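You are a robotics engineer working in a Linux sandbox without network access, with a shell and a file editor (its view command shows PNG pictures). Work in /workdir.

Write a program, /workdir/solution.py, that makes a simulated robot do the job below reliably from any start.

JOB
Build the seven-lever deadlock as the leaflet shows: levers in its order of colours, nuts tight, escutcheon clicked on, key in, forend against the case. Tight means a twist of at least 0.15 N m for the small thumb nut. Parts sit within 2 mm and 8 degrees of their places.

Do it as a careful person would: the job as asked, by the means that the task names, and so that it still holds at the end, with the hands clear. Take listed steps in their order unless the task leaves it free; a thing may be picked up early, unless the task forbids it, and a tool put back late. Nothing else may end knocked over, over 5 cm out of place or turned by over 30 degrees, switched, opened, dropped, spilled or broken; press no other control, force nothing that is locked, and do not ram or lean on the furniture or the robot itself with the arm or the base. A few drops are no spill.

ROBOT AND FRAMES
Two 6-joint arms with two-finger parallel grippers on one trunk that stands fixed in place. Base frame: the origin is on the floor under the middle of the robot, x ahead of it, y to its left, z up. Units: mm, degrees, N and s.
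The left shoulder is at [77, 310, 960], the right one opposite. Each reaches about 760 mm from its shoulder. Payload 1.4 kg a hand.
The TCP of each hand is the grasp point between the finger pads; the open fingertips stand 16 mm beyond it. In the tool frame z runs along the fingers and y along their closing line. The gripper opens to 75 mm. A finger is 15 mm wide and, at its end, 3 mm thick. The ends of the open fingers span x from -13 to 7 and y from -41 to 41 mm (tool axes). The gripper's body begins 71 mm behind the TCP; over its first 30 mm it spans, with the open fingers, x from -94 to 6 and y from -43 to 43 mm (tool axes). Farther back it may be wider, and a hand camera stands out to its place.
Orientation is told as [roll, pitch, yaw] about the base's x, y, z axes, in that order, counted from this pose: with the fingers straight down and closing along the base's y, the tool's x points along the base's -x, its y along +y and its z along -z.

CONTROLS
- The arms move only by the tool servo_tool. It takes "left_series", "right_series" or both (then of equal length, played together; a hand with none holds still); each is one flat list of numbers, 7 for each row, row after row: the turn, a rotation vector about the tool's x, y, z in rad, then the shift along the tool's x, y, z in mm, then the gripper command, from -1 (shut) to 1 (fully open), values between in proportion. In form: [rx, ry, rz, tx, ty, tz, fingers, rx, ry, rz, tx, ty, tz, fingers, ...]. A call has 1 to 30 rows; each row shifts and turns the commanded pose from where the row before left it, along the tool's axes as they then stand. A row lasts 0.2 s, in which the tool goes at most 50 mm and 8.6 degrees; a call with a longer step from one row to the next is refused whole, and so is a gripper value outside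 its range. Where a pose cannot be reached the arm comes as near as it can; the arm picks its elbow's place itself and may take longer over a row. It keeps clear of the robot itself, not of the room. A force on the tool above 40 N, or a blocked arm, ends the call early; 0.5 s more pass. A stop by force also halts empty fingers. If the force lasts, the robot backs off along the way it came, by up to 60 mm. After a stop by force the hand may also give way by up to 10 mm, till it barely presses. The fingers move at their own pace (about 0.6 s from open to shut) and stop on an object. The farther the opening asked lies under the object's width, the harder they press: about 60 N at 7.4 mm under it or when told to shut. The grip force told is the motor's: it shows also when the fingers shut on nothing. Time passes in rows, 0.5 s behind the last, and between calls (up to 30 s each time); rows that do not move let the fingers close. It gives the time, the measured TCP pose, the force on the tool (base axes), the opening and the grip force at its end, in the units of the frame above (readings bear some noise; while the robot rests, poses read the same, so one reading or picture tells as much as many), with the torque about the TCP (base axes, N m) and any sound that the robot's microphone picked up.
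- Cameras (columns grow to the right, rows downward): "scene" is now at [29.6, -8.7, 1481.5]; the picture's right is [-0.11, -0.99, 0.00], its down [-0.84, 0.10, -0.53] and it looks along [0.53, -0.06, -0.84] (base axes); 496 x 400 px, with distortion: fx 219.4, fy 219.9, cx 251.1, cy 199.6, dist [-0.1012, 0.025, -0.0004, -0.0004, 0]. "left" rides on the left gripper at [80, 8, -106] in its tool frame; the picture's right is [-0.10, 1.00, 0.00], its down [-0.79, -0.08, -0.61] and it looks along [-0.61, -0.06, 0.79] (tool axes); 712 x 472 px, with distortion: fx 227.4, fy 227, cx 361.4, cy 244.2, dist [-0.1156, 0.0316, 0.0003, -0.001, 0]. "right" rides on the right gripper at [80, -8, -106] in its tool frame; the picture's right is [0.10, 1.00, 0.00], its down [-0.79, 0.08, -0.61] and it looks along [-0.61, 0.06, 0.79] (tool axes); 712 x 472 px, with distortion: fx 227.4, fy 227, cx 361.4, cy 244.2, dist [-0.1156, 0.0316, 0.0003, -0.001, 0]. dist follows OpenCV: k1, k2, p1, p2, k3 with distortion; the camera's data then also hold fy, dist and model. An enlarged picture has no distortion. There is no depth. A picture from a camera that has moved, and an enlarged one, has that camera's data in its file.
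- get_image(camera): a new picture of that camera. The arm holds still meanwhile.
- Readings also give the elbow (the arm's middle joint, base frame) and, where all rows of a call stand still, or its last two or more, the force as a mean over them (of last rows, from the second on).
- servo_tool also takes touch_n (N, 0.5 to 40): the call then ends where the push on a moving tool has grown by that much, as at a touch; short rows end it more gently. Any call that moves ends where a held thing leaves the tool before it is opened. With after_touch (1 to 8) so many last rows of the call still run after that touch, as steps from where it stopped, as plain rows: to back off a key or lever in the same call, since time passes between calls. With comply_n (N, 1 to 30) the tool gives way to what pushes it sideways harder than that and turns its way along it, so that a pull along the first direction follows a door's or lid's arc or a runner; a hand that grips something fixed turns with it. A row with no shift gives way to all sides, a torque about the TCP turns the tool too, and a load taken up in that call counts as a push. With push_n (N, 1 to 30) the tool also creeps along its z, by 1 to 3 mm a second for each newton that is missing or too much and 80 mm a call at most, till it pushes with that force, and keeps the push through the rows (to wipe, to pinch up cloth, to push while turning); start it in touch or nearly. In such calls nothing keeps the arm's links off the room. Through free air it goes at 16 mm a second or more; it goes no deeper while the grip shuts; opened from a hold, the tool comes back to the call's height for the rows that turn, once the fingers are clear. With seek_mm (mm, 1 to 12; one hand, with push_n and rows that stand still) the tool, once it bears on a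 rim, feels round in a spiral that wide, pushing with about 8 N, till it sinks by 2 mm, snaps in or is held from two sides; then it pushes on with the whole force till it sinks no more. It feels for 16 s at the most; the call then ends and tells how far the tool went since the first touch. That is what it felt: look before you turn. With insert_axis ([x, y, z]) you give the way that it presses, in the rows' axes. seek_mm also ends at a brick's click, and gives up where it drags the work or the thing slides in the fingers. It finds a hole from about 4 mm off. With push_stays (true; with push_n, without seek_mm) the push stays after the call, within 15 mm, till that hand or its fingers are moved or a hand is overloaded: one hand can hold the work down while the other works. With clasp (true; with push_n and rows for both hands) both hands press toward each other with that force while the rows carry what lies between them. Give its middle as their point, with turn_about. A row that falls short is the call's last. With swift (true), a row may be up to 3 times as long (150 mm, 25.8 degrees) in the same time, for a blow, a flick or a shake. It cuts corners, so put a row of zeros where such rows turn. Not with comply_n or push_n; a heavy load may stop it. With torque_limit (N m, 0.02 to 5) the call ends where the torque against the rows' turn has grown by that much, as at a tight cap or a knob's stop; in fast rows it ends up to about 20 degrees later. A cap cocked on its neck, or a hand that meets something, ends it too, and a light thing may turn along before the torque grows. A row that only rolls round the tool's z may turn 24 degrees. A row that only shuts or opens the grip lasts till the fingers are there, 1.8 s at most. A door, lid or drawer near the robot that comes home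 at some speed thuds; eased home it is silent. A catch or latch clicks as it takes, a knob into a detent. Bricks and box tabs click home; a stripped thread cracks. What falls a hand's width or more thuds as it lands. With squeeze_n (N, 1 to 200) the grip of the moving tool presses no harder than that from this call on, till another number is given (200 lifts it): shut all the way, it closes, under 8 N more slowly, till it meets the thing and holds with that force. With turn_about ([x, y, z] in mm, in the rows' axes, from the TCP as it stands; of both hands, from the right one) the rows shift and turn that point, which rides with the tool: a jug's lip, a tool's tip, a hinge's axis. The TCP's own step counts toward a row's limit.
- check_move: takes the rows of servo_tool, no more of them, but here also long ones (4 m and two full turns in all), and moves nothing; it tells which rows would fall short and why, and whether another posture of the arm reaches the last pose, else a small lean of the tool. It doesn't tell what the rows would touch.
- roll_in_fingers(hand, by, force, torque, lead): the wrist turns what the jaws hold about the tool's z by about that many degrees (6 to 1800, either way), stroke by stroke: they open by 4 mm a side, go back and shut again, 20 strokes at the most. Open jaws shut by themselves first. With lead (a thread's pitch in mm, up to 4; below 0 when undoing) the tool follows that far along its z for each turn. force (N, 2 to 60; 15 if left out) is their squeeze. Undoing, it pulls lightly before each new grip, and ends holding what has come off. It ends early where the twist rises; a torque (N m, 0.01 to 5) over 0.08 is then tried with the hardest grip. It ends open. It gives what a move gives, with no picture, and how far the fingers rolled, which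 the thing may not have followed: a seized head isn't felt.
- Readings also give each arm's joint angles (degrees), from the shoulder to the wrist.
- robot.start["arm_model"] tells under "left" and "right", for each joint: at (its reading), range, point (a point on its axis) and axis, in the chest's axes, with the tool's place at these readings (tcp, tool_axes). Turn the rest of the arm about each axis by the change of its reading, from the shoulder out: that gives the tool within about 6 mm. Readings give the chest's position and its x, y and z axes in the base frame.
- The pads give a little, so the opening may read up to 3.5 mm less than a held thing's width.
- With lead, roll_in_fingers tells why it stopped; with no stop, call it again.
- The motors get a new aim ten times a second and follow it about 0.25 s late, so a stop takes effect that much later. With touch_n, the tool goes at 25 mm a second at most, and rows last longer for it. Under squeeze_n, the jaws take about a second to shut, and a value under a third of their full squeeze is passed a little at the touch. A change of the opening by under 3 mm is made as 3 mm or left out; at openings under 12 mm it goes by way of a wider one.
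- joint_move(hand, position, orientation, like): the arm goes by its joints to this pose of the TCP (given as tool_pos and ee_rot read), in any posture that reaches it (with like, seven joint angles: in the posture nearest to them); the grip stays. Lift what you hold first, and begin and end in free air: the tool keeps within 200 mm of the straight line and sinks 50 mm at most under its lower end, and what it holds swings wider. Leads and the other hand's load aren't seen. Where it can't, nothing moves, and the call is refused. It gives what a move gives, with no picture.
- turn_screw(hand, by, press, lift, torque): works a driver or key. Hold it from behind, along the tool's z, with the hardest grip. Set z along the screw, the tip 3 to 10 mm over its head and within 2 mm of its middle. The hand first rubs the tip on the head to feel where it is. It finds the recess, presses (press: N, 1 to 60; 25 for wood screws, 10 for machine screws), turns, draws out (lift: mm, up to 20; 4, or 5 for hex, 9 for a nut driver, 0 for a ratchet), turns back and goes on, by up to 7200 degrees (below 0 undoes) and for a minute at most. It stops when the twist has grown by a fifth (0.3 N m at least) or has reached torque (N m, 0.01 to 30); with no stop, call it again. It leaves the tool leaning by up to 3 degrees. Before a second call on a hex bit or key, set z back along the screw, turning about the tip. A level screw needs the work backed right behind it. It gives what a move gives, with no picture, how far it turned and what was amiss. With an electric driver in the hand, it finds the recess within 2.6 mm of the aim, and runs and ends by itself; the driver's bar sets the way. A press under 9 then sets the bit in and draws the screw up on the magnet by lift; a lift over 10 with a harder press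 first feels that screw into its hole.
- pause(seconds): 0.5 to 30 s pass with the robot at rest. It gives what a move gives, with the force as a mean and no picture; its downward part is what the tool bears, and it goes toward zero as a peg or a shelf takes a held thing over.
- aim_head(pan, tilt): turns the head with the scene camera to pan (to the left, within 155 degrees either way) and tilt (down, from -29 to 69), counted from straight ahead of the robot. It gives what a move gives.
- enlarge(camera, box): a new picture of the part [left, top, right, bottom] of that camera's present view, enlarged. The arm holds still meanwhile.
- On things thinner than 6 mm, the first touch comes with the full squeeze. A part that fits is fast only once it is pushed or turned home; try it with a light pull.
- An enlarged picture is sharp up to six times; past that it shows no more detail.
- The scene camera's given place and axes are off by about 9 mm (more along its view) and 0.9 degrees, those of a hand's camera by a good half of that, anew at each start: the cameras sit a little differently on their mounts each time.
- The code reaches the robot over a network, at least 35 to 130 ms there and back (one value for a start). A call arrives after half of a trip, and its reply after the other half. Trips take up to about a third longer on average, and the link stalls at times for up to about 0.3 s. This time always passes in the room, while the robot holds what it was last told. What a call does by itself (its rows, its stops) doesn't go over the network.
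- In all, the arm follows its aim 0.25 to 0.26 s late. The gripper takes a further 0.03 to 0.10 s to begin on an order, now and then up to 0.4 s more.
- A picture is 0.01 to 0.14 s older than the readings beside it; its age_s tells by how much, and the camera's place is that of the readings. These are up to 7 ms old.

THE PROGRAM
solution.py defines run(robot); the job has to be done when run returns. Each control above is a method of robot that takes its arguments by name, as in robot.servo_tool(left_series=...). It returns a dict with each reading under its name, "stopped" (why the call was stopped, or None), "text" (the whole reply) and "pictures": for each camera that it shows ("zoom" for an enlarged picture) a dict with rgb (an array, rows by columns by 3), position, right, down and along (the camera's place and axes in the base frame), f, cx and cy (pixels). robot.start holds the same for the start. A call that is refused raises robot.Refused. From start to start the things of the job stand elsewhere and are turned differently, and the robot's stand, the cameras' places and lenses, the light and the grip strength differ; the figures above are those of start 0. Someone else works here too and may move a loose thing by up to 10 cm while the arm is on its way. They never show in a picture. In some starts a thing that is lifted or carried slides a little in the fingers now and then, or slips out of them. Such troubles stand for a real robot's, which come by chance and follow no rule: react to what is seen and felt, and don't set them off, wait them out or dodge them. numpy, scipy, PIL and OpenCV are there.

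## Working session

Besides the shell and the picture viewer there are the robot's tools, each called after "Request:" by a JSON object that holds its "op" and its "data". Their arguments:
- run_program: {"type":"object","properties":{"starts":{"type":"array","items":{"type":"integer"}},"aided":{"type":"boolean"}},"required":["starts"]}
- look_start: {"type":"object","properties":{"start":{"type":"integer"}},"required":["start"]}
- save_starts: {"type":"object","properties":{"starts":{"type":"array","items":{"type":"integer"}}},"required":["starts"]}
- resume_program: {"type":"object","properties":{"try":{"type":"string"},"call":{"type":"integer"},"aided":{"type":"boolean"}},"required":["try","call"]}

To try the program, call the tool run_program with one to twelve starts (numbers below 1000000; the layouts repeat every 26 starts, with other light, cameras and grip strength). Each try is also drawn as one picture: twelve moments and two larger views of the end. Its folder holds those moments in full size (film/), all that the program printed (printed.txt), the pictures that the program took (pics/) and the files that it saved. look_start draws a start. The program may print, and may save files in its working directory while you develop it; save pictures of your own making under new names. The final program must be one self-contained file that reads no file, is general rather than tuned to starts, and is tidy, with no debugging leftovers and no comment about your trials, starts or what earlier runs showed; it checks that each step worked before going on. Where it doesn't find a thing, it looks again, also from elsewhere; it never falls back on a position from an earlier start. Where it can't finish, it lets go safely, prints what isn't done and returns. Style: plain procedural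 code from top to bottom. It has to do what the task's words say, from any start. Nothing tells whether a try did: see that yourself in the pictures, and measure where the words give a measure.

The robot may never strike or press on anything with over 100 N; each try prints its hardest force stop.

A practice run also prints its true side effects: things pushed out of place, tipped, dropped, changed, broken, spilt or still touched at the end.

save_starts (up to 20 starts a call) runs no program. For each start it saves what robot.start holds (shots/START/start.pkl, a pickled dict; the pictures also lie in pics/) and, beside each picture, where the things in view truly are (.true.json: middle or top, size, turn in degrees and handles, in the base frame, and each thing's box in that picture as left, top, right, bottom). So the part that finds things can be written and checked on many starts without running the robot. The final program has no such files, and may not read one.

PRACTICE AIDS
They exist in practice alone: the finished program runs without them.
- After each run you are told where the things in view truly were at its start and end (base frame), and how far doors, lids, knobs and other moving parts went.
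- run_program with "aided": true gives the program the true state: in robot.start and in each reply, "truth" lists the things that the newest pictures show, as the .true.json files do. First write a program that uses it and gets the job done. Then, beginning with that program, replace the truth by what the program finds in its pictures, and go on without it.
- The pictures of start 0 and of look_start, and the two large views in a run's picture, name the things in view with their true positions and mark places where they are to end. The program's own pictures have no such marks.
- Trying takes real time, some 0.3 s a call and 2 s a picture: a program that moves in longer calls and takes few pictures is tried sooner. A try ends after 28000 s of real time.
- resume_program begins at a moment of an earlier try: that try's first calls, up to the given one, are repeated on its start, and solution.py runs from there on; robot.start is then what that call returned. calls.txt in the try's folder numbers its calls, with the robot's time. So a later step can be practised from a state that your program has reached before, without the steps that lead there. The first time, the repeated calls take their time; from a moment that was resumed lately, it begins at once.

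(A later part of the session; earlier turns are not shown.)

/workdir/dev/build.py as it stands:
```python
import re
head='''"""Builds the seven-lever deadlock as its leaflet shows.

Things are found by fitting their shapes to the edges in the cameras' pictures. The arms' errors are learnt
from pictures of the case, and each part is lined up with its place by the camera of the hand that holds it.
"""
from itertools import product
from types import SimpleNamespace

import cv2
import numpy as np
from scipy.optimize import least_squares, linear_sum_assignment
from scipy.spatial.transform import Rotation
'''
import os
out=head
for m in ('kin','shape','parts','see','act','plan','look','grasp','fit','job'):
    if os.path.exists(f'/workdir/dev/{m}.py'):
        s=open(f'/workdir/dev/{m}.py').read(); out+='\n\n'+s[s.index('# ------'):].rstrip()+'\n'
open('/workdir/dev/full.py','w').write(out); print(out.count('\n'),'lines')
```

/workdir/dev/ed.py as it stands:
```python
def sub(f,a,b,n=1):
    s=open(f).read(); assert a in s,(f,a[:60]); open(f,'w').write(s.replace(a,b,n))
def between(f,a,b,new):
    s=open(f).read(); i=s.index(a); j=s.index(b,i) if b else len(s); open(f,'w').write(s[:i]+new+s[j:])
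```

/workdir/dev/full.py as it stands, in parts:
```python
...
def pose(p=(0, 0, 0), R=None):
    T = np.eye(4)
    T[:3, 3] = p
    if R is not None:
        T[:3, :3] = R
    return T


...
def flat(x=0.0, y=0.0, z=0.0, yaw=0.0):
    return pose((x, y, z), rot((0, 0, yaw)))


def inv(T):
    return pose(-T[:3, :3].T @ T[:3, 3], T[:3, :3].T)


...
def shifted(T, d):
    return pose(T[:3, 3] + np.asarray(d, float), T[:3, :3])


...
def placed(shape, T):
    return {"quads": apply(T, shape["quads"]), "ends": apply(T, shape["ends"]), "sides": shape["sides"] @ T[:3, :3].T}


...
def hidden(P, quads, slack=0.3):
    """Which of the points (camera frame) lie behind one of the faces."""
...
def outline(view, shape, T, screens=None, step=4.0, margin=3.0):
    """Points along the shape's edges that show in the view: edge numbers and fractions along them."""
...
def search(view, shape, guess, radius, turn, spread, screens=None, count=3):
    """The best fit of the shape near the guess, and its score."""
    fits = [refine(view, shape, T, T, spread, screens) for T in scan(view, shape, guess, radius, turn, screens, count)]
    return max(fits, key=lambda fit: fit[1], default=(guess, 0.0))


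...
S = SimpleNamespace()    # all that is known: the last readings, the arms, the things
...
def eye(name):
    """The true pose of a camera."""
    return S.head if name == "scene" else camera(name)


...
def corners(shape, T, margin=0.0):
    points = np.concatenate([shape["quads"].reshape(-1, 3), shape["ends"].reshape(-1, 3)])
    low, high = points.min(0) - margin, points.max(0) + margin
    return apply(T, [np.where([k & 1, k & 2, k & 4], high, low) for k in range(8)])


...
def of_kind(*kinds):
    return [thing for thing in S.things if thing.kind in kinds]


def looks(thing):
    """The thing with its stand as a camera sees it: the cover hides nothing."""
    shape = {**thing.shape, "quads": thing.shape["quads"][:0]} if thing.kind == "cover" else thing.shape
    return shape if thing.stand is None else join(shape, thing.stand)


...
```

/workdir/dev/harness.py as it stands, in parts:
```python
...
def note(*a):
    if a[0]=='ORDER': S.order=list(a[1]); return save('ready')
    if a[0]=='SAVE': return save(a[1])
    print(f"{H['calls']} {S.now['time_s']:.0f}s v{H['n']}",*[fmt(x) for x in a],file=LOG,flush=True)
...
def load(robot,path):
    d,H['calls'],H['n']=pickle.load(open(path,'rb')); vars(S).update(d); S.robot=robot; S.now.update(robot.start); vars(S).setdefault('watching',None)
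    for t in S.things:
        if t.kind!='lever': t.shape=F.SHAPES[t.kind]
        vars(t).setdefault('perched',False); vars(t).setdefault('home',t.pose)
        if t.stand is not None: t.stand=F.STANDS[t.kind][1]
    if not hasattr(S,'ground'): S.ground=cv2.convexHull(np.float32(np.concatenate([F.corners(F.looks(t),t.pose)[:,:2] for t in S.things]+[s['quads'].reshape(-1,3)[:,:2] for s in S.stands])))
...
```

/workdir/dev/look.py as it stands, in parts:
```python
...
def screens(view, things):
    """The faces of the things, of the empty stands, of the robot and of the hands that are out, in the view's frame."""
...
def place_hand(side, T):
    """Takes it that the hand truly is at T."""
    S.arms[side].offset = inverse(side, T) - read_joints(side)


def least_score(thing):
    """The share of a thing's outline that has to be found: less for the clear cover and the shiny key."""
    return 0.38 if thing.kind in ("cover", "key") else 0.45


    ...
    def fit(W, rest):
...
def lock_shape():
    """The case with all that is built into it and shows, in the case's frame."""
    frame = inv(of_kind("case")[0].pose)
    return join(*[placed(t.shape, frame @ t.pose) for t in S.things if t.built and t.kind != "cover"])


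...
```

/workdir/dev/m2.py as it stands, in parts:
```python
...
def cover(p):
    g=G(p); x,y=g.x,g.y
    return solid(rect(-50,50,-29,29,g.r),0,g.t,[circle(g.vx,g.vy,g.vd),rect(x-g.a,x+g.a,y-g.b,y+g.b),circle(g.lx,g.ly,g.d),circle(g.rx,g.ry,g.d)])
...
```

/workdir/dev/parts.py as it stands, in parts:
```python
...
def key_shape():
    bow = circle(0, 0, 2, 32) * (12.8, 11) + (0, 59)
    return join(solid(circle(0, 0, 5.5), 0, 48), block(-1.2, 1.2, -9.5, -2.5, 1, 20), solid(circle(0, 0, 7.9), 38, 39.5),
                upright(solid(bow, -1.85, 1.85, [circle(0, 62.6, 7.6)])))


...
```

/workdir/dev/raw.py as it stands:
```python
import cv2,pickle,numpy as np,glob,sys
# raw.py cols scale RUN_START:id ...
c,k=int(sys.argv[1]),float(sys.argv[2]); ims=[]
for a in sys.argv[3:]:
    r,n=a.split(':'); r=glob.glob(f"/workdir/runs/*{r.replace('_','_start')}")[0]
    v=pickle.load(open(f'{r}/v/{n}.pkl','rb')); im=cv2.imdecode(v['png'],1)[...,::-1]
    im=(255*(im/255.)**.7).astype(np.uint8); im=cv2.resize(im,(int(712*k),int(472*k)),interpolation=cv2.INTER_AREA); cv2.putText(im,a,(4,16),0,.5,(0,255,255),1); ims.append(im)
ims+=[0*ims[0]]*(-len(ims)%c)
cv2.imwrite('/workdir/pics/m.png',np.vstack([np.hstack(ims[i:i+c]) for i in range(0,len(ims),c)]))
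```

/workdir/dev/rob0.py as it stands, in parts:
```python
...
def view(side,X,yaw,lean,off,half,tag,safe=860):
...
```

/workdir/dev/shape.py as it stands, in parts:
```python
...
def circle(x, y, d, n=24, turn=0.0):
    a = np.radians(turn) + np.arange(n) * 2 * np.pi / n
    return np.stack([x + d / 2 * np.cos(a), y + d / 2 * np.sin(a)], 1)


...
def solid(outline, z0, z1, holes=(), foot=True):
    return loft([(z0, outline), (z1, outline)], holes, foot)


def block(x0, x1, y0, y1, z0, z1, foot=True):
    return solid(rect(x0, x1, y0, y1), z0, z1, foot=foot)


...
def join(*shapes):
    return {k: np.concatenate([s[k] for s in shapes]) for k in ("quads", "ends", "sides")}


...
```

```bash
cd /workdir/dev; cat see.py; cat f1.py f2.py f4.py; cat stub.py res.sh final.py
```

```text
import cv2
import numpy as np
from kin import *
from shape import *

# ---------------------------------------------------------------- fitting shapes to pictures
# A view is an enlarged picture with its pinhole data, its edge gradients and the camera's pose as read.
REACHES = (6, 4, 2.5, 1.5, 1)    # pixels within which edges are sought, round by round


def gradients(tone, sigma):
    """The colour gradients' products xx, xy and yy, in units of the picture's noise."""
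    g = cv2.GaussianBlur(tone, (0, 0), sigma)
    gx, gy = (cv2.Sobel(g, cv2.CV_32F, i, 1 - i, ksize=3, scale=sigma / 8) for i in (1, 0))
    tensor = np.stack([np.einsum("ijk,ijk->ij", a, b) for a, b in ((gx, gx), (gx, gy), (gy, gy))], 2)
    noise = np.sqrt(np.median(tensor[::3, ::3, 0] + tensor[::3, ::3, 2]))
    return tensor / np.float32(0.008 + 2 * noise) ** 2


def camera_pose(pic):
    u, _, vt = np.linalg.svd(np.stack([pic["right"], pic["down"], pic["along"]], 1))
    return pose(pic["position"], u @ vt)


def make_view(pic):
    tone = np.log(pic["rgb"].astype(np.float32) + 25.0)
    return {"rgb": pic["rgb"], "tone": tone, "fine": gradients(tone, 1.0), "coarse": gradients(tone, 1.8),
            "f": pic["f"], "c": np.array([pic["cx"], pic["cy"]]), "size": np.array(tone.shape[1::-1]), "pose": camera_pose(pic)}


def pixels(view, P):
    return P[..., :2] / np.maximum(P[..., 2:], 1e-3) * view["f"] + view["c"]


def hidden(P, quads, slack=0.3):
    """Which of the points (camera frame) lie behind one of the faces."""
    n = np.cross(quads[:, 2] - quads[:, 0], quads[:, 3] - quads[:, 1])
    d = np.einsum("ij,ij->i", n, quads[:, 0])
    uv = quads[..., :2] / np.maximum(quads[..., 2:], 1e-3)
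    at = P[:, :2] / P[:, 2:]
    keep = (d < 0) & (uv.max(1) > at.min(0)).all(1) & (uv.min(1) < at.max(0)).all(1)
    quads, n, d = quads[keep], n[keep], d[keep]
    walls = np.cross(quads, np.roll(quads, -1, 1))
    near = P * (1 - slack / np.linalg.norm(P, axis=1, keepdims=True))
    i, j = np.nonzero((P @ walls[:, 0].T <= 0) & (P @ walls[:, 2].T <= 0))
    hit = (np.einsum("ikj,ij->ik", walls[j][:, 1::2], P[i]) <= 0).all(1) & (np.einsum("ij,ij->i", near[i], n[j]) < d[j])
    out = np.zeros(len(P), bool)
    out[i[hit]] = True
    return out


def outline(view, shape, T, screens=None, step=4.0, margin=3.0):
    """Points along the shape's edges that show in the view: edge numbers and fractions along them."""
    ends, sides = apply(T, shape["ends"]), shape["sides"] @ T[:3, :3].T
    ray = ends.mean(1)
    facing = -np.einsum("ijk,ik->ij", sides, ray / np.linalg.norm(ray, axis=1, keepdims=True))
    sharp = np.einsum("ij,ij->i", sides[:, 0], sides[:, 1]) < shape.get("crease", 0.8)
    shown = (facing.max(1) > 0) & (sharp | (facing.min(1) <= 0)) & (ends[..., 2].min(1) > 15)
    length = np.linalg.norm(np.diff(pixels(view, ends), axis=1)[:, 0], axis=1) * shown
    total = np.cumsum(length)
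    at = np.arange(step / 2, total[-1], step)
    edge = np.searchsorted(total, at)
    part = 1 - (total[edge] - at) / length[edge]
    P = ends[edge, 0] + part[:, None] * (ends[edge, 1] - ends[edge, 0])
    uv = pixels(view, P)
    keep = ((uv > margin) & (uv < view["size"] - 1 - margin)).all(1)
    edge, part, P = edge[keep], part[keep], P[keep]
    if len(P):
        quads = apply(T, shape["quads"])
        keep = ~hidden(P, quads if screens is None else np.concatenate([quads, screens]))
        edge, part = edge[keep], part[keep]
    return edge, part


def edge_points(shape, edge, part):
    a, b = shape["ends"][edge, 0], shape["ends"][edge, 1]
    return a + part[:, None] * (b - a), (b - a) / np.linalg.norm(b - a, axis=1, keepdims=True)


def project_edges(view, T, X, along):
    """Camera points, pixels and picture normals of edge points."""
    P = apply(T, X)
    uv = pixels(view, P)
    t = pixels(view, P + 0.05 * along @ T[:3, :3].T) - uv
    t /= np.maximum(np.linalg.norm(t, axis=1, keepdims=True), 1e-9)
    return P, uv, np.stack([-t[:, 1], t[:, 0]], 1)


def across(tensor, nx, ny):
    """Strength of the picture's edges that run square to the normal."""
    return np.sqrt(np.maximum((tensor[..., 0] - tensor[..., 2]) * (nx * nx - ny * ny) + 4 * tensor[..., 1] * nx * ny, 0))


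def nearest_edges(view, uv, n, reach):
    """For each point, the offset along its normal to the likeliest edge, and that edge's weight."""
    s = np.arange(-np.ceil(2.5 * reach) - 1, np.ceil(2.5 * reach) + 1.5)
    at = (uv[:, None] + s[None, :, None] * n[:, None]).astype(np.float32)
    e = across(cv2.remap(view["coarse" if reach > 3 else "fine"], at[..., 0], at[..., 1], cv2.INTER_LINEAR), n[:, :1], n[:, 1:])
    left, mid, right = e[:, :-2], e[:, 1:-1], e[:, 2:]
    off = s[1:-1] + np.clip(0.5 * (left - right) / np.minimum(left - 2 * mid + right, -1e-6), -0.5, 0.5)
    weight = mid ** 2 / (mid ** 2 + 2.0) * ((mid > left) & (mid >= right) & (mid > 0.5)) * np.exp(-0.5 * (off / reach) ** 2)
    best = weight.argmax(1)[:, None]
    return np.take_along_axis(off, best, 1)[:, 0], np.take_along_axis(weight, best, 1)[:, 0]


def edge_rows(view, T, X, along, centre, reach):
    """For each edge point: how its offset changes with a turn (degrees, about centre) and a shift of the shape, the offset and its weight."""
    P, uv, n = project_edges(view, T, X, along)
    g = np.c_[n, -np.einsum("ij,ij->i", n, P[:, :2] / P[:, 2:])] * view["f"] / P[:, 2:] @ T[:3, :3]
    return np.c_[np.radians(np.cross(X - centre, g)), g], *nearest_edges(view, uv, n, reach)


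def refine_in(sights, shape, T, prior, spread, reaches=REACHES):
    """Moves the shape's pose T onto the edges in some sights, each a view, the way from T's frame to the view's, and its screens.

    spread: how far it may be from prior, as turns about and shifts along the shape's axes.
    Gives the pose and the share of its outline that was found.
    """
    centre = (shape["ends"].min((0, 1)) + shape["ends"].max((0, 1))) / 2
    stiff = 1 / np.asarray(spread, float) ** 2
    score = 0.0
    for k, reach in enumerate(reaches):
        if k % 2 == 0:
            edges = [(view, C, *edge_points(shape, *outline(view, shape, C @ T, screens))) for view, C, screens in sights]
        if sum(len(X) for _, _, X, _ in edges) < 20:
            return T, 0.0
        for _ in range(3):
            rows = [edge_rows(view, C @ T, X, along, centre, reach) for view, C, X, along in edges if len(X)]
            J, off, w = (np.concatenate(part) for part in zip(*rows))
            score = w.mean()
            w = w / (12 * reach ** 2)
            D = inv(T) @ prior
            pull = np.r_[rotvec(D[:3, :3]), apply(D, centre) - centre]
            d = np.linalg.solve(J.T @ (J * w[:, None]) + np.diag(stiff), J.T @ (w * off) + stiff * pull)
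            R = rot(d[:3])
            T = T @ pose(centre - R @ centre + d[3:], R)
    return T, score


def refine(view, shape, T, prior, spread, screens=None, reaches=REACHES):
    """The same for one view, with T in its frame."""
    return refine_in([(view, np.eye(4), screens)], shape, T, prior, spread, reaches)


def plane_edges(view, F, half, cell):
    """For 12 directions, how well an edge shows at each cell of the picture laid onto the xy plane of F."""
    K = np.array([[view["f"], 0, view["c"][0]], [0, view["f"], view["c"][1]], [0, 0, 1]])
    H = K @ F[:3, [0, 1, 3]] @ np.array([[cell / 2, 0, -half[0] * cell], [0, cell / 2, -half[1] * cell], [0, 0, 1]])
    size, flags = (4 * int(half[0]) + 2, 4 * int(half[1]) + 2), cv2.WARP_INVERSE_MAP | cv2.INTER_LINEAR
    tensor = gradients(cv2.warpPerspective(view["tone"], H, size, flags=flags, borderMode=cv2.BORDER_REFLECT), 1.0)
    tensor *= cv2.warpPerspective(np.ones(view["tone"].shape[:2], np.float32), H, size, flags=flags)[..., None]
    maps = []
    for a in np.arange(12) * np.pi / 12:
        e = across(tensor, np.float32(np.cos(a)), np.float32(np.sin(a))) ** 2
        e = cv2.dilate(e / (e + 3), np.ones((3, 3), np.uint8))[::2, ::2]
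        maps.append(e - 0.6 * cv2.blur(e, (9, 9)))
    return maps


def scan(view, shape, guess, radius, turn, screens=None, count=3):
    """The likeliest poses of a shape that is slid in its xy plane by up to radius and turned in it by up to turn."""
    X, _ = edge_points(shape, *outline(view, shape, guess, screens, margin=-1e4))
    if len(X) < 12:
        return []
    F = guess @ flat(z=np.median(X[:, 2]))
    eye = inv(F)[:3, 3]
    cell = 2.8 * F[2, 3] / view["f"]
    step = np.degrees(2.5 * cell / np.linalg.norm(X[:, :2], axis=1).max())
    n = int(np.ceil(turn / step - 0.5))
    yaws = np.arange(-n, n + 1) * turn / (n + 0.5)
    patterns = []
    for yaw in yaws:
        T = guess @ flat(yaw=yaw)
        X, along = edge_points(shape, *outline(view, shape, T, screens, step=6.0, margin=-1e4))
        a, b = (apply(inv(F) @ T, p) - eye for p in (X, X + 0.05 * along))
        a, b = (eye[:2] - p[:, :2] * eye[2] / p[:, 2:] for p in (a, b))
        way = np.round(np.arctan2(b[:, 0] - a[:, 0], a[:, 1] - b[:, 1]) / np.pi * 12).astype(int) % 12
        patterns.append(np.c_[way, np.clip(np.round(a / cell), -400, 400).astype(int)])
    r = np.ceil(np.ones(2) * radius / cell).astype(int)
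    pad = np.abs(np.concatenate(patterns)[:, 1:]).max(0)
    maps = plane_edges(view, F, r + pad, cell)
    found = []
    for yaw, pattern in zip(yaws, patterns):
        total = np.zeros(2 * r[::-1] + 1, np.float32)
        for k, u, v in pattern + (0, *pad):
            total += maps[k][v:v + 2 * r[1] + 1, u:u + 2 * r[0] + 1]
        for _ in range(count):
            _, top, _, (u, v) = cv2.minMaxLoc(total)
            found.append((top / max(len(pattern), 1), u, v, yaw))
            total[max(v - 3, 0):v + 4, max(u - 3, 0):u + 4] = -1e9
    best = []
    for _, u, v, yaw in sorted(found, reverse=True):
        if len(best) < count and all(max(abs(u - a), abs(v - b)) > 3 or abs(wrap(yaw - c)) > 2.5 * step for a, b, c in best):
            best.append((u, v, yaw))
    return [guess @ flat((u - r[0]) * cell, (v - r[1]) * cell, 0, yaw) for u, v, yaw in best]


def search(view, shape, guess, radius, turn, spread, screens=None, count=3):
    """The best fit of the shape near the guess, and its score."""
    fits = [refine(view, shape, T, T, spread, screens) for T in scan(view, shape, guess, radius, turn, screens, count)]
    return max(fits, key=lambda fit: fit[1], default=(guess, 0.0))
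import sys,time,cv2
from q1 import *
from full import *
def view_of(d,n):
    v=vw(d,n); rgb=cv2.imdecode(v['png'],1); P=v['pose']
    return {**F.make_view(dict(rgb=rgb,f=v['f'],cx=v['c'][0],cy=v['c'][1],position=P[:3,3],right=P[:3,0],down=P[:3,1],along=P[:3,2])),'name':v['name'],'hand':v['hand'],'opening':v['opening']}
CASES=[('35_4',66,20,4,(351,-172,760)),('35_4',88,23,5,(230,-80,750)),('35_4',121,29,15,(309,167,750)),('35_4',157,36,14,(414,-129,746)),('35_4',167,38,2,(296,-9,752)),
('35_15',62,19,'cover',(366,-115,751)),('35_15',118,31,'nut',(476,163,745)),('35_15',152,37,'escutcheon',None),('35_15',163,39,'key',(314,12,743)),('35_15',179,41,'forend',(425,-234,742)),
('34_14',161,52,None,(441,140,753)),('34_6',350,89,None,None),('34_19',588,144,None,(552,-205,746)),('34_6',207,58,None,(454,105,758)),('34_6',265,70,None,(562,254,759))]
def load(c):
    run,call,n,k,tr=c; d=ld(run,call); S.watching=None; S.held=None; view=view_of(d,n)
    t=S.things[k] if isinstance(k,int) else of_kind(k)[0] if k else [t for t in S.order if not t.built][0]
    if t.stand is not None: S.stands.append(placed(t.stand,t.pose)); t.stand=None
    S.working=view['name']; F.place_hand(view['name'],view['hand']); S.now[view['name']+'_opening']=view['opening']
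    tr=np.array(tr,float) if tr else t.pose[:3,3] if k else of_kind('case')[0].pose[:3,3]+(20,-34,50)
    return view,t,tr
def draw(view,items):
    im=(255*(view['rgb']/255.)**.7).astype(np.uint8)
    for (shape,T),col in zip(items,[(0,255,255),(255,0,255),(255,0,0)]):
        X,_=edge_points(shape,*outline(view,shape,T,None,step=4))
        for p in pixels(view,apply(T,X)): cv2.circle(im,(int(p[0]*16),int(p[1]*16)),14,col,-1,cv2.LINE_AA,4)
    return im[...,::-1]
if __name__=='__main__':
    ims=[]
    for c in CASES:
        view,t,tr=load(c); t0=time.time(); C=inv(view['pose']); hide=screens(view,[]); top=height_maps(t)['tight']; out=[]
        centre=tr+(20,-15,0)
        for i,Q in enumerate(RESTS[t.kind]):
            shape=placed(looks(t),Q)
            for h in (0,16,32,48):
                for g in scan(view,shape,C@flat(*centre[:2],TABLE+h),70,180,hide,4):
                    T,s=refine(view,shape,g,g,(10,10,5,5,5,8),hide)
                    n=len(outline(view,shape,T,hide)[0]); W=view['pose']@T@Q
                    out.append((s,n,i,h,np.linalg.norm(corners(t.shape,W).mean(0)-tr),tilt_of(view['pose']@T),headroom(top,apply(W,surface(t.shape['quads'],4))),T@Q))
        out.sort(key=lambda o:-o[0]); print(c[:3],t.kind,f'{time.time()-t0:.1f}s')
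        good=[o for o in out if o[4]<12][:3]; bad=[o for o in out if o[4]>=12][:3]
        for nm,l in(('  ok ',good),('  bad',bad)): print(nm,' | '.join('s%.2f n%d r%d h%d d%.0f t%.0f hr%.0f'%o[:7] for o in l))
        ims.append(cv2.resize(draw(view,[(t.shape,l[0][-1]) for l in (good,bad) if l]),(498,330),interpolation=cv2.INTER_AREA))
    cv2.imwrite('/workdir/pics/m.png',np.vstack([np.hstack(ims[i:i+3]) for i in range(0,15,3)]))
from f1 import *
ims=[]
for c in CASES:
    view,t,tr=load(c); t.sure=True; t0=time.time(); centre=tr+(20,-15,0)
    if t.kind!='lever': t.shape=SHAPES[t.kind]
    for tl in (TILTS[:1],TILTS):
        fits=lying_fits(view,t,centre,80,tl); print(c[:3],t.kind,f'{time.time()-t0:.0f}s',end=' ')
        good=[f for f in fits if np.linalg.norm(middle_of(t,f.pose)-tr)<12]; bad=[f for f in fits if np.linalg.norm(middle_of(t,f.pose)-tr)>=12]
        for nm,l in(('ok',good[:3]),('BAD',bad[:2])): print(nm,' | '.join('s%.2f w%.1f t%.0f%s'%(f.score,f.worth,tilt_of(f.pose),'P'*bool(f.perched)) for f in l),end='  ')
        print(flush=True)
        if fits and fits[0].score>least_score(t)+.2: break
    ims.append(cv2.resize(draw(view,[(t.shape,inv(view['pose'])@l[0].pose) for l in (good,bad) if l]),(498,330),interpolation=cv2.INTER_AREA))
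cv2.imwrite('/workdir/pics/m.png',np.vstack([np.hstack(ims[i:i+3]) for i in range(0,15,3)]))
from f1 import *
ims=[]
for n in (42,43,75):
    view,t,tr=load(('36_2',190,n,'key',(423,-63,743))); t.shape=SHAPES['key']; C=inv(view['pose'])
    best=max(((*search(view,placed(t.shape,R),C@flat(423,-63,740),50,180,(2,2,5,5,5,6),None,6),R) for R in RESTS['key'][1:3]),key=lambda f:f[1])
    T=best[0]@best[2]; W=view['pose']@T; print(n,best[1],W[:3,3],middle_of(t,W),view['pose'][:3,3])
    K=np.array([[view['f'],0,view['c'][0]],[0,view['f'],view['c'][1]],[0,0,1]]); s=16
    H=K@T[:3,[2,1,3]]@np.array([[1/s,0,-8],[0,1/s,-15],[0,0,1]])
    im=cv2.warpPerspective(np.ascontiguousarray(draw(view,[])),H,(86*s,30*s),flags=cv2.WARP_INVERSE_MAP|cv2.INTER_CUBIC)
    X,_=edge_points(t.shape,*outline(view,t.shape,T,None,step=2)); uv=cv2.perspectiveTransform(pixels(view,apply(T,X))[None],np.linalg.inv(H))[0]
    for p in uv: cv2.circle(im,(int(p[0]),int(p[1])),1,(0,0,255),-1)
    for z in range(0,76,5): cv2.line(im,((z+8)*s,0),((z+8)*s,10),(0,255,255)); cv2.putText(im,str(z),((z+8)*s+2,20),0,.4,(0,255,255))
    ims.append(im)
cv2.imwrite('/workdir/pics/m.png',np.vstack(ims))
import sys; sys.path.insert(0,'/workdir/dev')
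from harness import *
run=guard(F.run)
#!/bin/bash
# res.sh RUN_START call [count]
d=$(ls -d /workdir/runs/*${1/_/_start}*|head -1)
printf "import sys; sys.path.insert(0,'/workdir/dev')\nfrom harness import *\nrun=go_on('$d/cp_$2.pkl',${3:-99})\n" > /workdir/solution.py
# writes the self-contained program
import re,subprocess,sys
subprocess.run([sys.executable,'/workdir/dev/build.py'])
s=''.join(l for l in open('/workdir/dev/full.py') if not l.lstrip().startswith('note('))
assert 'note(' not in s and 'nutyaw' not in s
compile(s,'x','exec'); open(sys.argv[1] if len(sys.argv)>1 else '/workdir/solution.py','w').write(s); print(s.count('\n'))
```

```bash
cd /workdir/dev; cat lg.sh; ls /workdir; d=$(ls -d /workdir/*/036* /workdir/*036* 2>/dev/null); echo $d; ./lg.sh 36_2 'sight|at grip|gripped|let go' 210 | awk '$1>=360'
```

```text
#!/bin/bash
# lg.sh RUN [grep -v pattern]
f=$(ls -d /workdir/runs/*${1/_/_start})/log.txt
grep -vE "${2:- lock | in hand }" $f | cut -d' ' -f1,3- | cut -c1-${3:-130}
dev
mont.py
pics
runs
shots
show_truth.py
solution.py
start0
/workdir/runs/036_start2 /workdir/runs/036_start9
362 v93 press [ 0.1  6.  -0. ] (-0.50 -6.30 -0.10) [0.3 2.4 0.4] 0
367 v94 lock 0.70 [1.2 1.7 0.2|-0.2 0.1 -0.1]
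367 v94 seated forend 0.82 0.82 [0.4 -0.1 0.1|-0.2 0.6 -0.0]
367 v94 CHECKPOINT step real 1371
367 v94 TUMBLE escutcheon 1
369 v95 locate escutcheon (0.52 0.64) [2.0 -3.4 -1.2|-0.4 0.3 173.7]
369 v95 no tumble escutcheon 1
369 v95 CHECKPOINT step real 1376
369 v95 no tumble escutcheon 5
369 v95 CHECKPOINT step real 1376
369 v95 CHECKPOINT lost real 1376
371 v96 lying escutcheon ((0.77 4.21 [271.0 -255.0 739.1|0.1 -0.1 83.4]) (0.62 3.10 [271.1 -255.1 739.3|0.0 0.0 -94.4]) (0.50 2.69 [271.0 -255.5 753.3|-122.2 132.1 -0.0]))
374 v97 confirm escutcheon [271.0 -255.0 739.1|0.1 -0.1 83.4] ((0.75 3.65 [270.4 -257.3 736.7|-0.6 0.8 84.7]) (0.68 3.20 [270.6 -256.4 736.1|-0.9 0.3 81.5]))
374 v97 found again escutcheon [270.4 -257.3 740.0|0.0 0.0 84.7] False
374 v97 TRUTH escutcheon [ 270.4 -257.3  746. ] 84.66 0.00 [[[281.0, -250.0, 746.0], 85.0, 0]]
374 v97 CHECKPOINT found real 1393
374 v97 CHECKPOINT step real 1393
374 v97 TUMBLE nut 1
376 v98 locate nut (0.81) [-0.7 0.9 -1.7|-0.0 0.0 0.0]
382 v99 in hand nut 0.84 [-0.3 0.5 -0.3|0.7 1.0 0.0]
385 v99 set down nut [1.2 -1.4 0.2|0.2 -0.2 -0.1]
388 v99 CHECKPOINT step real 1418
388 v99 no tumble nut 2
388 v99 CHECKPOINT step real 1419
388 v99 plan nut right [-0.0 7.4 14.0|102.1 -102.1 40.2] 2.75 inf 38.50 [240.0 -60.1 740.2|0.4 -2.9 -165.0]
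390 v100 locate nut (0.59) [-2.4 -2.2 1.0|-0.4 0.0 -1.8]
402 v100 set down nut [4.5 3.1 -3.5|-0.3 0.2 0.3]
405 v100 CHECKPOINT lost real 1480
407 v101 lying nut ((0.76 3.16 [245.3 -55.8 739.3|-0.0 -0.0 170.6]) (0.74 3.07 [245.3 -55.9 739.4|-0.0 -0.0 -19.0]) (0.74 3.05 [245.3 -55.8 739.3|0.0 -0.0 -132.6]))
409 v102 confirm nut [245.3 -55.8 739.3|-0.0 -0.0 170.6] ((0.74 2.83 [246.7 -55.9 739.4|-0.7 -0.2 46.0]) (0.74 2.83 [246.7 -55.9 739.3|-0.8 0.0 84.1]))
409 v102 found again nut [246.7 -55.9 740.0|0.0 0.0 46.0] False
409 v102 TRUTH nut [246.7 -55.9 745.5] 45.99 0.00 [[[254.0, -52.0, 745.0], -109.0, 0]]
409 v102 CHECKPOINT found real 1489
409 v102 CHECKPOINT step real 1489
```

```bash
cd /workdir/dev; mkdir -p bak37; cp kin.py shape.py parts.py see.py act.py plan.py look.py grasp.py fit.py job.py bak37/; cat > e.py <<'EOF'
from ed import *
sub('parts.py','''    bow = circle(0, 0, 2, 32) * (12.8, 11) + (0, 59)
    return join(solid(circle(0, 0, 5.5), 0, 48), block(-1.2, 1.2, -9.5, -2.5, 1, 20), solid(circle(0, 0, 7.9), 38, 39.5),''',
'''    bow = circle(0, 0, 2, 32) * (12.8, 11) + (0, 59)
    return join(solid(circle(0, 0, 5.5), 0, 48), block(-1.2, 1.2, -9.4, -2.5, 0.8, 17), solid(circle(0, 0, 7.9), 36.7, 39.2),''')
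EOF
python3 e.py; python3 build.py; python3 f4.py; grep -h 'locate key' /workdir/runs/03[34]*/log.txt | cut -d' ' -f4-8 | head -30; grep -h 'locate cover' /workdir/runs/03[34]*/log.txt | cut -d' ' -f4-8 | head -30; cat q1.py; cat shape.py
```

```text
2196 lines
42 0.6030962939284109 [479.4 -79.2 739.8] [459.6 -50.3 739.7] [441.2 -37.1 980.8]
43 0.6249800018943152 [444.9 -87.4 740.8] [424.6 -58.9 741.2] [356.  -24.5 882.7]
75 0.6126766927899165 [444.1 -86.5 740.1] [423.7 -58.1 739.9] [ 444.5 -159.6  903.3]
locate key (0.77 0.69) [-0.3
locate key (0.78 0.71) [2.0
locate key (0.76 0.68) [0.4
locate key (0.81 0.73) [1.2
locate key (0.84 0.77) [0.6
locate key (0.74 0.66) [0.4
locate key (0.81 0.71) [0.2
locate key (0.80 0.73) [-0.1
locate key (0.83 0.75) [0.6
locate cover (0.69 0.62) [-0.2
locate cover (0.57 0.52) [-0.2
locate cover (0.70 0.62) [-1.2
locate cover (0.64 0.57) [-3.7
locate cover (0.66 0.60) [-1.6
locate cover (0.78 0.69) [-4.1
locate cover (0.71 0.63) [-2.7
locate cover (0.68 0.61) [-0.9
locate cover (0.74 0.65) [-2.0
locate cover (0.69 0.62) [-0.2
import pickle,sys,numpy as np,full as F,glob
from full import S,SimpleNamespace as NS
np.set_printoptions(precision=1,suppress=True,linewidth=200)
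F.note=lambda *a:None
def ld(run,call=None):
    d=glob.glob(f'/workdir/runs/*{run.replace("_","_start")}')[0]
    cs=sorted(int(p.split('_')[-1][:-4]) for p in glob.glob(d+'/cp_*.pkl')); c=max(x for x in cs if call is None or x<=call)
    vars(S).update(pickle.load(open(f'{d}/cp_{c}.pkl','rb'))[0]); return d
def vw(d,n): return pickle.load(open(f'{d}/v/{n}.pkl','rb'))
if __name__=='__main__':
    d=ld('28_11',300); v=vw(d,79); T=v['pose']@F.inv(S.arms['left'].mount)
    t=[t for t in S.order if not t.built][0]; maps=F.height_maps(t)
    print(F.inv(F.of_kind('case')[0].pose)@T)
    print([(s,round(F.hand_room(maps,F.shifted(T,(0,0,-0.5)),23.5+s,'tight'),2)) for s in (0,3,4.5,6.5,9.5,13.5)])
    for run in ('28_10','28_2'):
        ld(run); t=[t for t in S.order if not t.built][0]; print(run,t.kind,t.pose[:3,3],F.yaw_of(t.pose),{s:a.usual for s,a in S.arms.items()})
        maps=(F.height_maps(),F.height_maps(t)); rows=[]
        for side in F.SIGN:
            for g in F.grips_of(t):
                T=t.pose@g.pose; q=np.array([F.inverse(side,P) for P in (T,F.shifted(T,(0,0,F.HOVER)))])
                jr=min(F.joint_room(q),F.joint_room(q-S.arms[side].usual))
                op=g.width+9; room=min(F.hand_room(maps[0],T,op,'near'),F.hand_room(maps[1],T,g.width,'tight'))
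                rows.append((min(jr-4,room,0 if F.clear_of_trunk(side,T,op) else -5),side,F.rotvec(g.pose[:3,:3]),g.pose[:3,3],F.tilt_of(T@F.pose(R=F.FINGERS_DOWN)),jr,room,F.clear_of_trunk(side,T,op),F.seat_cost(side,g,t,maps[1])[0],q[0]))
        for r in sorted(rows,key=lambda r:-r[0])[:7]: print('  ',*[f'{a:.1f}' if isinstance(a,float) else a for a in r])
import numpy as np
from kin import *

# ---------------------------------------------------------------- solid shapes
# A shape is a dict: "quads" (its faces, for hiding), "ends" (its edges), "sides" (the two face normals at each edge).


def circle(x, y, d, n=24, turn=0.0):
    a = np.radians(turn) + np.arange(n) * 2 * np.pi / n
    return np.stack([x + d / 2 * np.cos(a), y + d / 2 * np.sin(a)], 1)


def rect(x0, x1, y0, y1, r=0.0):
    if not r:
        return np.array([(x0, y0), (x1, y0), (x1, y1), (x0, y1)], float)
    mids = ((x0 + r, y0 + r), (x1 - r, y0 + r), (x1 - r, y1 - r), (x0 + r, y1 - r))
    return np.concatenate([circle(x, y, 2 * r, 16, 180 + 90 * k)[:5] for k, (x, y) in enumerate(mids)])


def keyhole(y, d, width, end):
    """Outline of a keyhole: round at y, its slot reaching down to end."""
    a = np.arcsin(width / d)
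    t = np.linspace(a, 2 * np.pi - a, 19) - np.pi / 2
    return np.vstack([np.stack([d / 2 * np.cos(t), y + d / 2 * np.sin(t)], 1), [(-width / 2, end), (width / 2, end)]])


def cap(rings, z, up):
    """Cuts a flat face with holes into trapezoids."""
    a = np.concatenate(rings).astype(float)
    b = np.concatenate([np.roll(r, -1, 0) for r in rings])
    xs = np.unique(np.round(a[:, 0], 3))
    quads = []
    for x0, x1 in zip(xs[:-1], xs[1:]):
        k = (a[:, 0] > (x0 + x1) / 2) != (b[:, 0] > (x0 + x1) / 2)
        y = a[k, 1:] + (np.array([x0, x1]) - a[k, :1]) * (b[k, 1:] - a[k, 1:]) / (b[k, :1] - a[k, :1])
        y = y[np.argsort(y.sum(1))]
        for lo, hi in zip(y[0::2], y[1::2]):
            quads.append([(x0, lo[0], z), (x1, lo[1], z), (x1, hi[1] + 1e-4, z), (x0, hi[0] + 1e-4, z)][::up])
    return np.array(quads).reshape(-1, 4, 3)


def loft(levels, holes=(), foot=True):
    """A solid through the (height, outline) levels, with straight holes; foot: whether its lowest rim shows as an edge."""
    quads, ends, sides = [], [], []
    (z0, lowest), (z1, highest) = levels[0], levels[-1]
    for k, rings in enumerate([levels] + [[(z0, h), (z1, h)] for h in holes]):
        p = np.asarray(rings[0][1], float)
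        way = 1 if (np.sum(p[:, 0] * np.roll(p[:, 1], -1) - p[:, 1] * np.roll(p[:, 0], -1)) > 0) == (k == 0) else -1
        rings = [np.c_[np.asarray(r, float)[::way], np.full(len(r), z)] for z, r in rings]
        below = np.tile((0.0, 0.0, -1.0), (len(p), 1))
        for i, a in enumerate(rings):
            n = np.tile((0.0, 0.0, 1.0), (len(p), 1))
            if i + 1 < len(rings):
                b = rings[i + 1]
                n = np.cross(np.roll(b, -1, 0) - a, b - np.roll(a, -1, 0))
                n /= np.linalg.norm(n, axis=1, keepdims=True)
                quads.append(np.stack([a, np.roll(a, -1, 0), np.roll(b, -1, 0), b], 1))
                ends.append(np.stack([a, b], 1))
                sides.append(np.stack([n, np.roll(n, 1, 0)], 1))
            if i or foot:
                ends.append(np.stack([a, np.roll(a, -1, 0)], 1))
                sides.append(np.stack([n, below], 1))
            below = n
    quads += [cap([lowest, *holes], z0, -1), cap([highest, *holes], z1, 1)]
    return {"quads": np.concatenate(quads), "ends": np.concatenate(ends), "sides": np.concatenate(sides)}


def solid(outline, z0, z1, holes=(), foot=True):
    return loft([(z0, outline), (z1, outline)], holes, foot)


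def block(x0, x1, y0, y1, z0, z1, foot=True):
    return solid(rect(x0, x1, y0, y1), z0, z1, foot=foot)


def pin(x, y, d, z0, z1, tip, taper):
    return loft([(z0, circle(x, y, d)), (z1 - taper, circle(x, y, d)), (z1, circle(x, y, tip))])


def cushion(x0, x1, y0, y1, z0, z1, r):
    """A block with rounded edges."""
    steps = ((z0, 0), (z1 - r, 0), (z1 - 0.5 * r, 0.134 * r), (z1 - 0.134 * r, 0.5 * r), (z1, 0.95 * r))
    return loft([(z, rect(x0 + e, x1 - e, y0 + e, y1 - e, r - e)) for z, e in steps])


def join(*shapes):
    return {k: np.concatenate([s[k] for s in shapes]) for k in ("quads", "ends", "sides")}


def placed(shape, T):
    return {"quads": apply(T, shape["quads"]), "ends": apply(T, shape["ends"]), "sides": shape["sides"] @ T[:3, :3].T}


def plain(shape):
    """The shape as something that only hides what is behind it."""
    return {"quads": shape["quads"], "ends": shape["ends"][:0], "sides": shape["sides"][:0]}
```

View /workdir/pics/m.png

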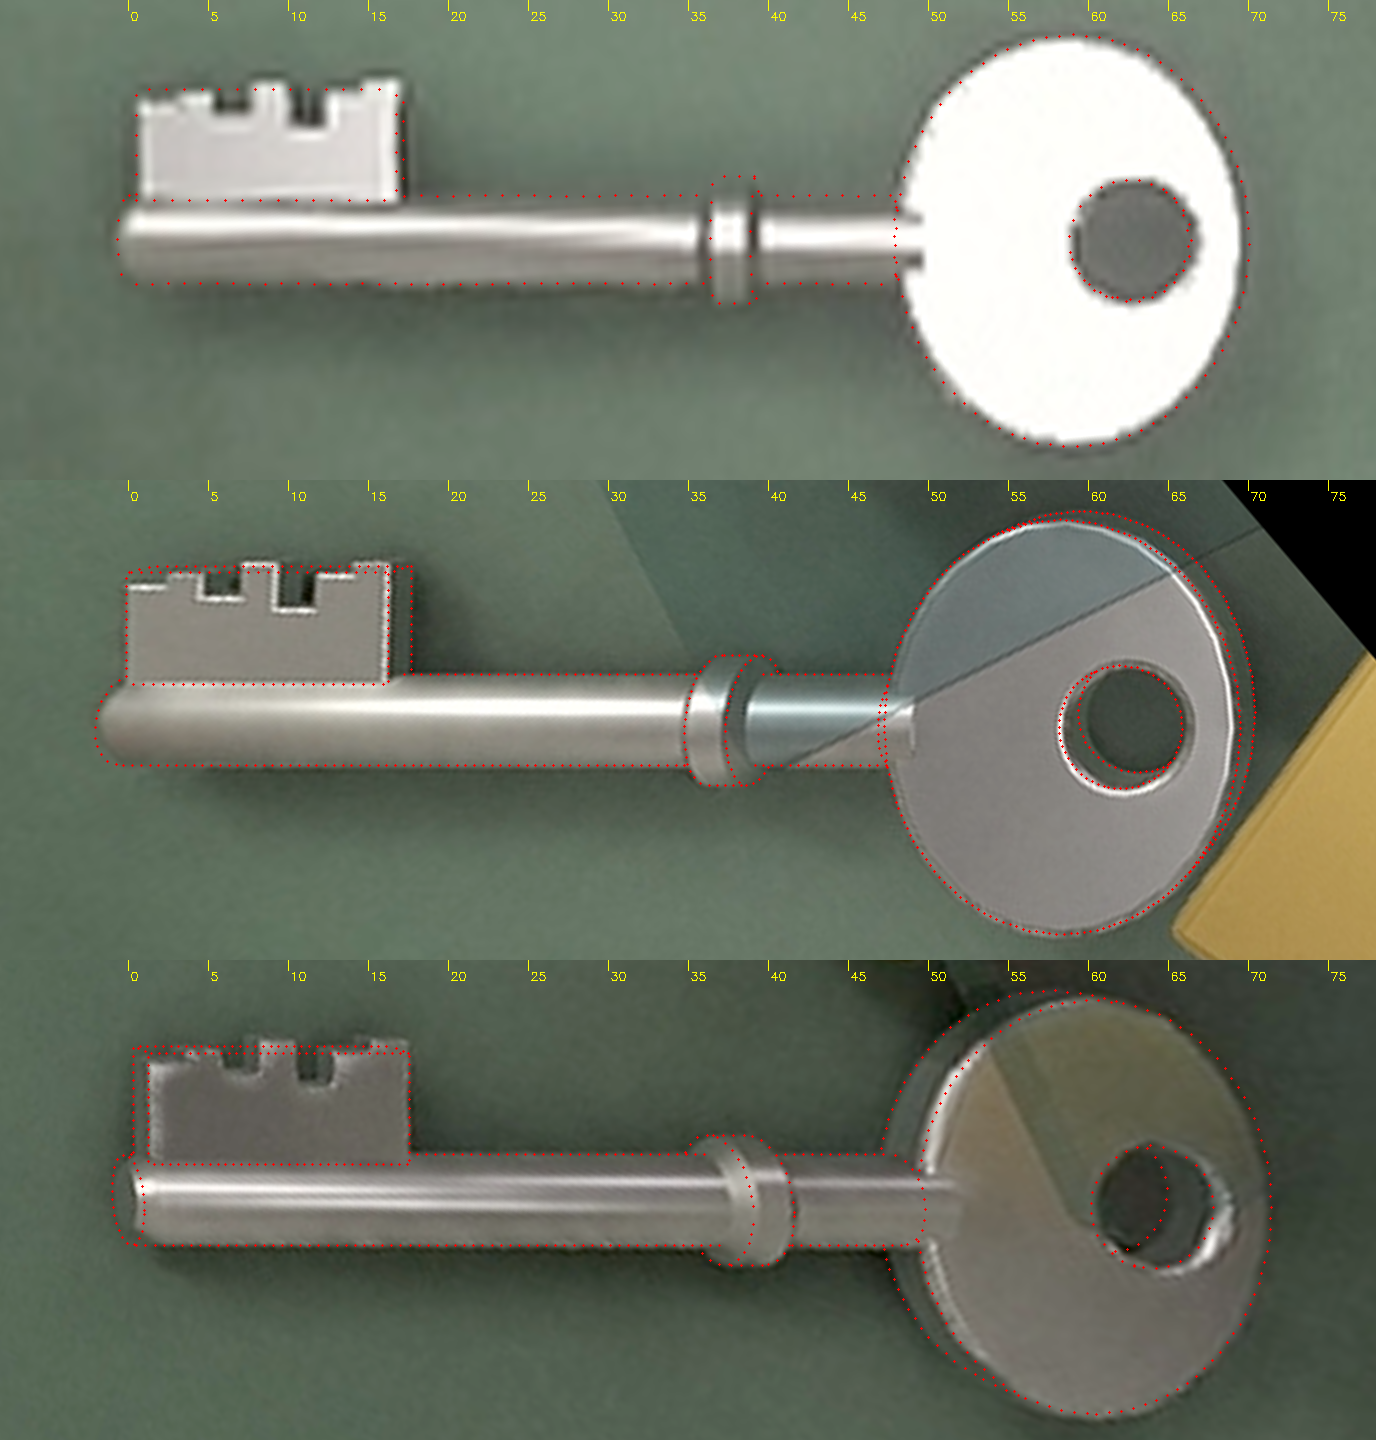

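```bash
cd /workdir/dev; cat > e.py <<'EOF'
from ed import *
sub('parts.py','(12.8, 11) + (0, 59)','(12.8, 10.9) + (0, 58.8)')
sub('look.py','''    """The share of a thing's outline that has to be found: less for the clear cover and the shiny key."""
    return 0.38 if thing.kind in ("cover", "key") else 0.45
''','''    """The share of a thing's outline that has to be found: less for the clear cover."""
    return 0.38 if thing.kind == "cover" else 0.45


def take_bearings(view, point):
    """Corrects where a hand's view was taken from by the stand, or the lock, that is nearest to the point."""
    shapes = [placed(lock_shape(), of_kind("case")[0].pose), *S.stands, *[placed(looks(t), t.pose) for t in S.things if t.stand is not None]]
    shape = min(shapes, key=lambda s: np.linalg.norm(corners(s, np.eye(4)).mean(0)[:2] - point[:2]))
    F = pose(corners(shape, np.eye(4)).mean(0))
    shape, guess, hide = placed(shape, inv(F)), inv(view["pose"]) @ F, screens(view, [])
    T, score = max((search(view, shape, guess @ flat(z=z), 14, 0, (1, 1, 2, 6, 6, 6), hide, 2) for z in (-7, 0, 7)), key=lambda fit: fit[1])
    note("bearings", score, shown_share(view, shape, T, hide), inv(guess) @ T)
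    if score > 0.45 and shown_share(view, shape, T, hide) > 0.5:
        view["pose"] = shifted(view["pose"], (F - view["pose"] @ T)[:3, 3])
        place_hand(view["name"], view["pose"] @ inv(S.arms[view["name"]].mount))


def shown_share(view, shape, T, hide):
    """How much of a shape's outline lies in the view and is not hidden."""
    return len(outline(view, shape, T, hide)[0]) / (len(outline(view, shape, T, margin=-1e4)[0]) + 1)
''')
EOF
python3 e.py; python3 build.py; grep -n 'plain(' *.py | grep -v full | head; ./lg.sh 36_9 'sight|at grip|gripped|let go| lock |peck|sink' 200 | tail -32
```

```text
2214 lines
c8.py:10:    return join(c,rest) if key=='on' else rest if key=='rest' else join(c,plain(block(0,.1,0,.1,-.1,0)))
parts.py:129:    "lever": (18.0, plain(join(block(-29, 29, -31, 31, -18, -8), block(-20, -14, -31, 31, -8, 0), block(14, 20, -31, 31, -8, 0)))),
parts.py:150:ROBOT = plain(join(block(-100, TRUNK_X, -410, 410, 800, TRUNK_Z), block(-100, 70, -50, 50, 893, 1300)))
shape.py:94:def plain(shape):
113 v36 SLIPPED lever [414.6 131.1 774.3|-2.2 3.3 -143.7]
116 v36 CHECKPOINT lost real 184
120 v37 lying lever ((0.90 6.40 [415.1 135.4 752.5|3.9 -1.0 -144.3]) (0.79 5.45 [415.1 135.5 755.9|-54.0 167.8 -1.1]) (0.50 2.86 [373.3 202.6 769.5|12.2 -5.9 -155.8]))
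123 v38 confirm lever [415.1 135.4 752.5|3.9 -1.0 -144.3] ((0.66 3.98 [410.4 133.0 753.1|-2.0 -3.1 -143.7]) (0.55 3.22 [409.7 131.6 755.2|-2.1 -6.6 -143.0]))
123 v38 found again lever [410.4 133.0 753.1|-2.0 -3.1 -143.7] True
123 v38 TRUTH lever [410.4 133.  754.4] -143.77 2.76 [[[392.0, 142.0, 759.0], -143.0, 0], [[390.0, 104.0, 759.0], -158.0, 0]]
123 v38 CHECKPOINT found real 206
123 v38 CHECKPOINT lost real 208
126 v39 lying lever ((0.90 6.43 [416.0 135.2 752.7|4.6 -1.2 -144.1]) (0.81 5.69 [415.9 135.3 756.0|-54.2 167.2 -0.4]) (0.60 3.76 [371.3 202.1 764.1|14.2 -3.6 -157.4]))
128 v40 confirm lever [416.0 135.2 752.7|4.6 -1.2 -144.1] ()
130 v41 confirm lever [371.3 202.1 764.1|14.2 -3.6 -157.4] ()
130 v41 lying lever ((0.90 6.43 [416.0 135.2 752.7|4.6 -1.2 -144.1]) (0.81 5.69 [415.9 135.3 756.0|-54.2 167.2 -0.4]) (0.74 5.05 [416.7 136.8 759.7|10.9 7.0 -142.7]))
132 v42 confirm lever [417.2 138.6 765.3|11.9 23.2 -138.5] ((0.79 5.03 [413.1 134.8 750.7|-1.6 0.3 -144.4]))
132 v42 found again lever [413.1 134.8 750.7|-1.6 0.3 -144.4] True
132 v42 TRUTH lever [413.2 134.8 752. ] -144.40 1.25 [[[392.0, 142.0, 759.0], -143.0, 0], [[390.0, 104.0, 759.0], -158.0, 0]]
132 v42 CHECKPOINT found real 254
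Traceback recent call last):
 File "/workdir/dev/harness.py", line 70, in run
   try: f(robot)
        ~^^^^^^^
 File "solution.py", line 63, in job
   (jobB if n%2 else jobA)(); F.park()
   ~~~~~~~~~~~~~~~~~~~~~~~^^
 File "solution.py", line 59, in jobB
   inst(O[2],25,-15); save('l'); inst(O[3],-35,45); save('l'); tumble(O[4],1); inst(O[4]); save('l'); inst(O[5],-60,-1); save('l'); inst(O[6],12,-25); save('l'); inst(O[7],60); inst(O[8],-8); save('l'
   ~~~~^^^^^^^^^^^^^
 File "solution.py", line 50, in inst
   def inst(t,*inj): INJ[:]=inj; F.install(t)
                                 ~~~~~~~~~^^^
 File "/workdir/dev/full.py", line 1994, in install
   raise Stuck(f"no hand can take the {thing.kind} to its place")
full.Stuck: hand can take the lever to its place
```

```bash
cd /workdir/dev; python3 raw.py 3 0.7 36_9:37 36_9:38 36_9:39 36_9:40 36_9:41 36_9:42
```

```text
(no output)
```

View /workdir/pics/m.png

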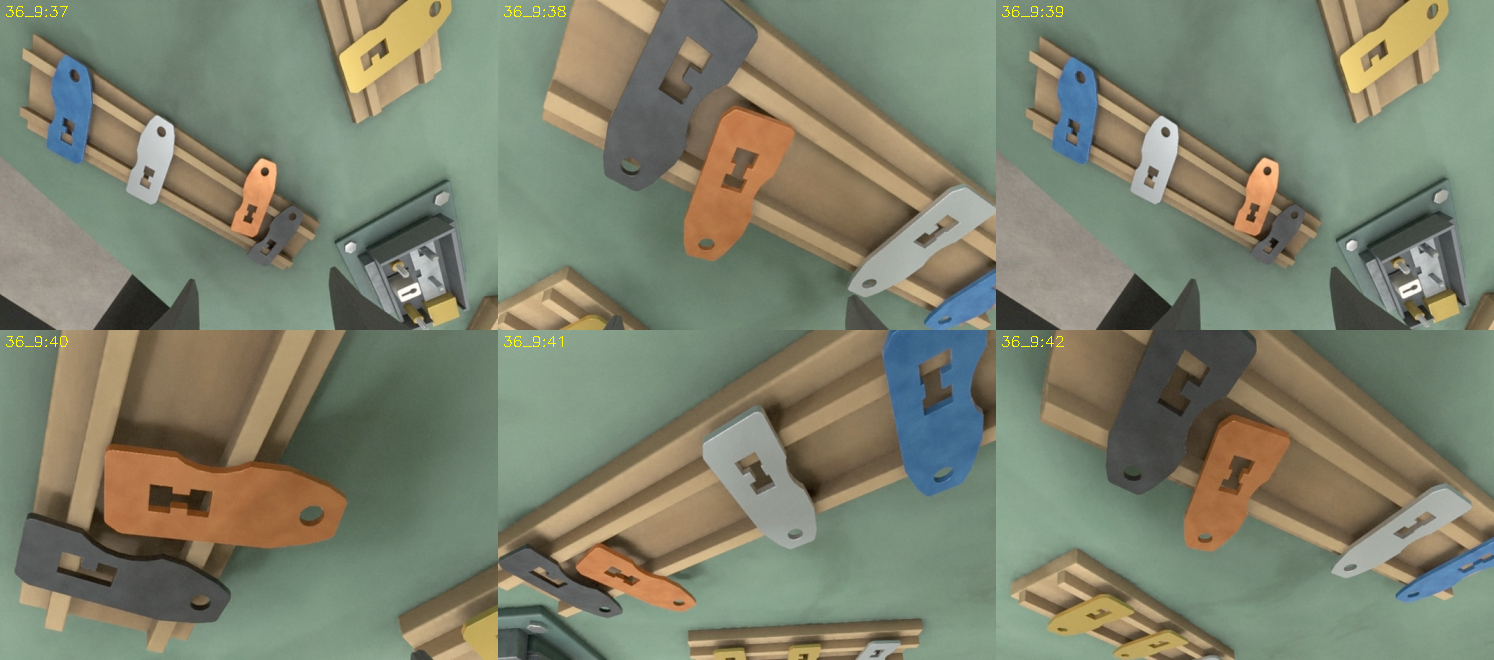

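```bash
cd /workdir/dev; python3 - <<'EOF'
import json,glob,numpy as np
np.set_printoptions(precision=1,suppress=True,linewidth=200)
fs=sorted(glob.glob('/workdir/shots/*/pics/*scene*.true.json'),key=lambda p:int(p.split('/')[3]))
print(len(fs))
d=json.load(open(fs[0])); L=d if isinstance(d,list) else d.get('things',d)
for x in L:
    if 'rack' in x['name'] or 'rail' in x['name'] or 'stand' in x['name']: print(x)
print(set(x['name'] for x in L))
for f in fs[:8]:
    d=json.load(open(f)); L=d if isinstance(d,list) else d.get('things',d)
    lv=[x for x in L if x['name']=='deadlock lever']
    for r in [x for x in L if 'rack' in x['name'] and x['centre'][1]>-600]:
        a=np.radians(r['yaw']); R=np.array([[np.cos(a),np.sin(a)],[-np.sin(a),np.cos(a)]])
        o=[(R@(np.array(x['centre'][:2])-r['centre'][:2]),(x['yaw']-r['yaw']+180)%360-180) for x in lv]
        print(f.split('/')[3],r['name'],r['size'],[(round(p[0]),round(p[1]),round(y)) for p,y in o if abs(p[0])<r['size'][0]/2 and abs(p[1])<r['size'][1]/2])
EOF
```

```text
20
{'deadlock lever', 'key guide', 'deadlock forend', 'deadlock cover', 'deadlock slide', 'keyhole escutcheon', 'long lever rest', 'deadlock key', 'small thumb nut'}
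```

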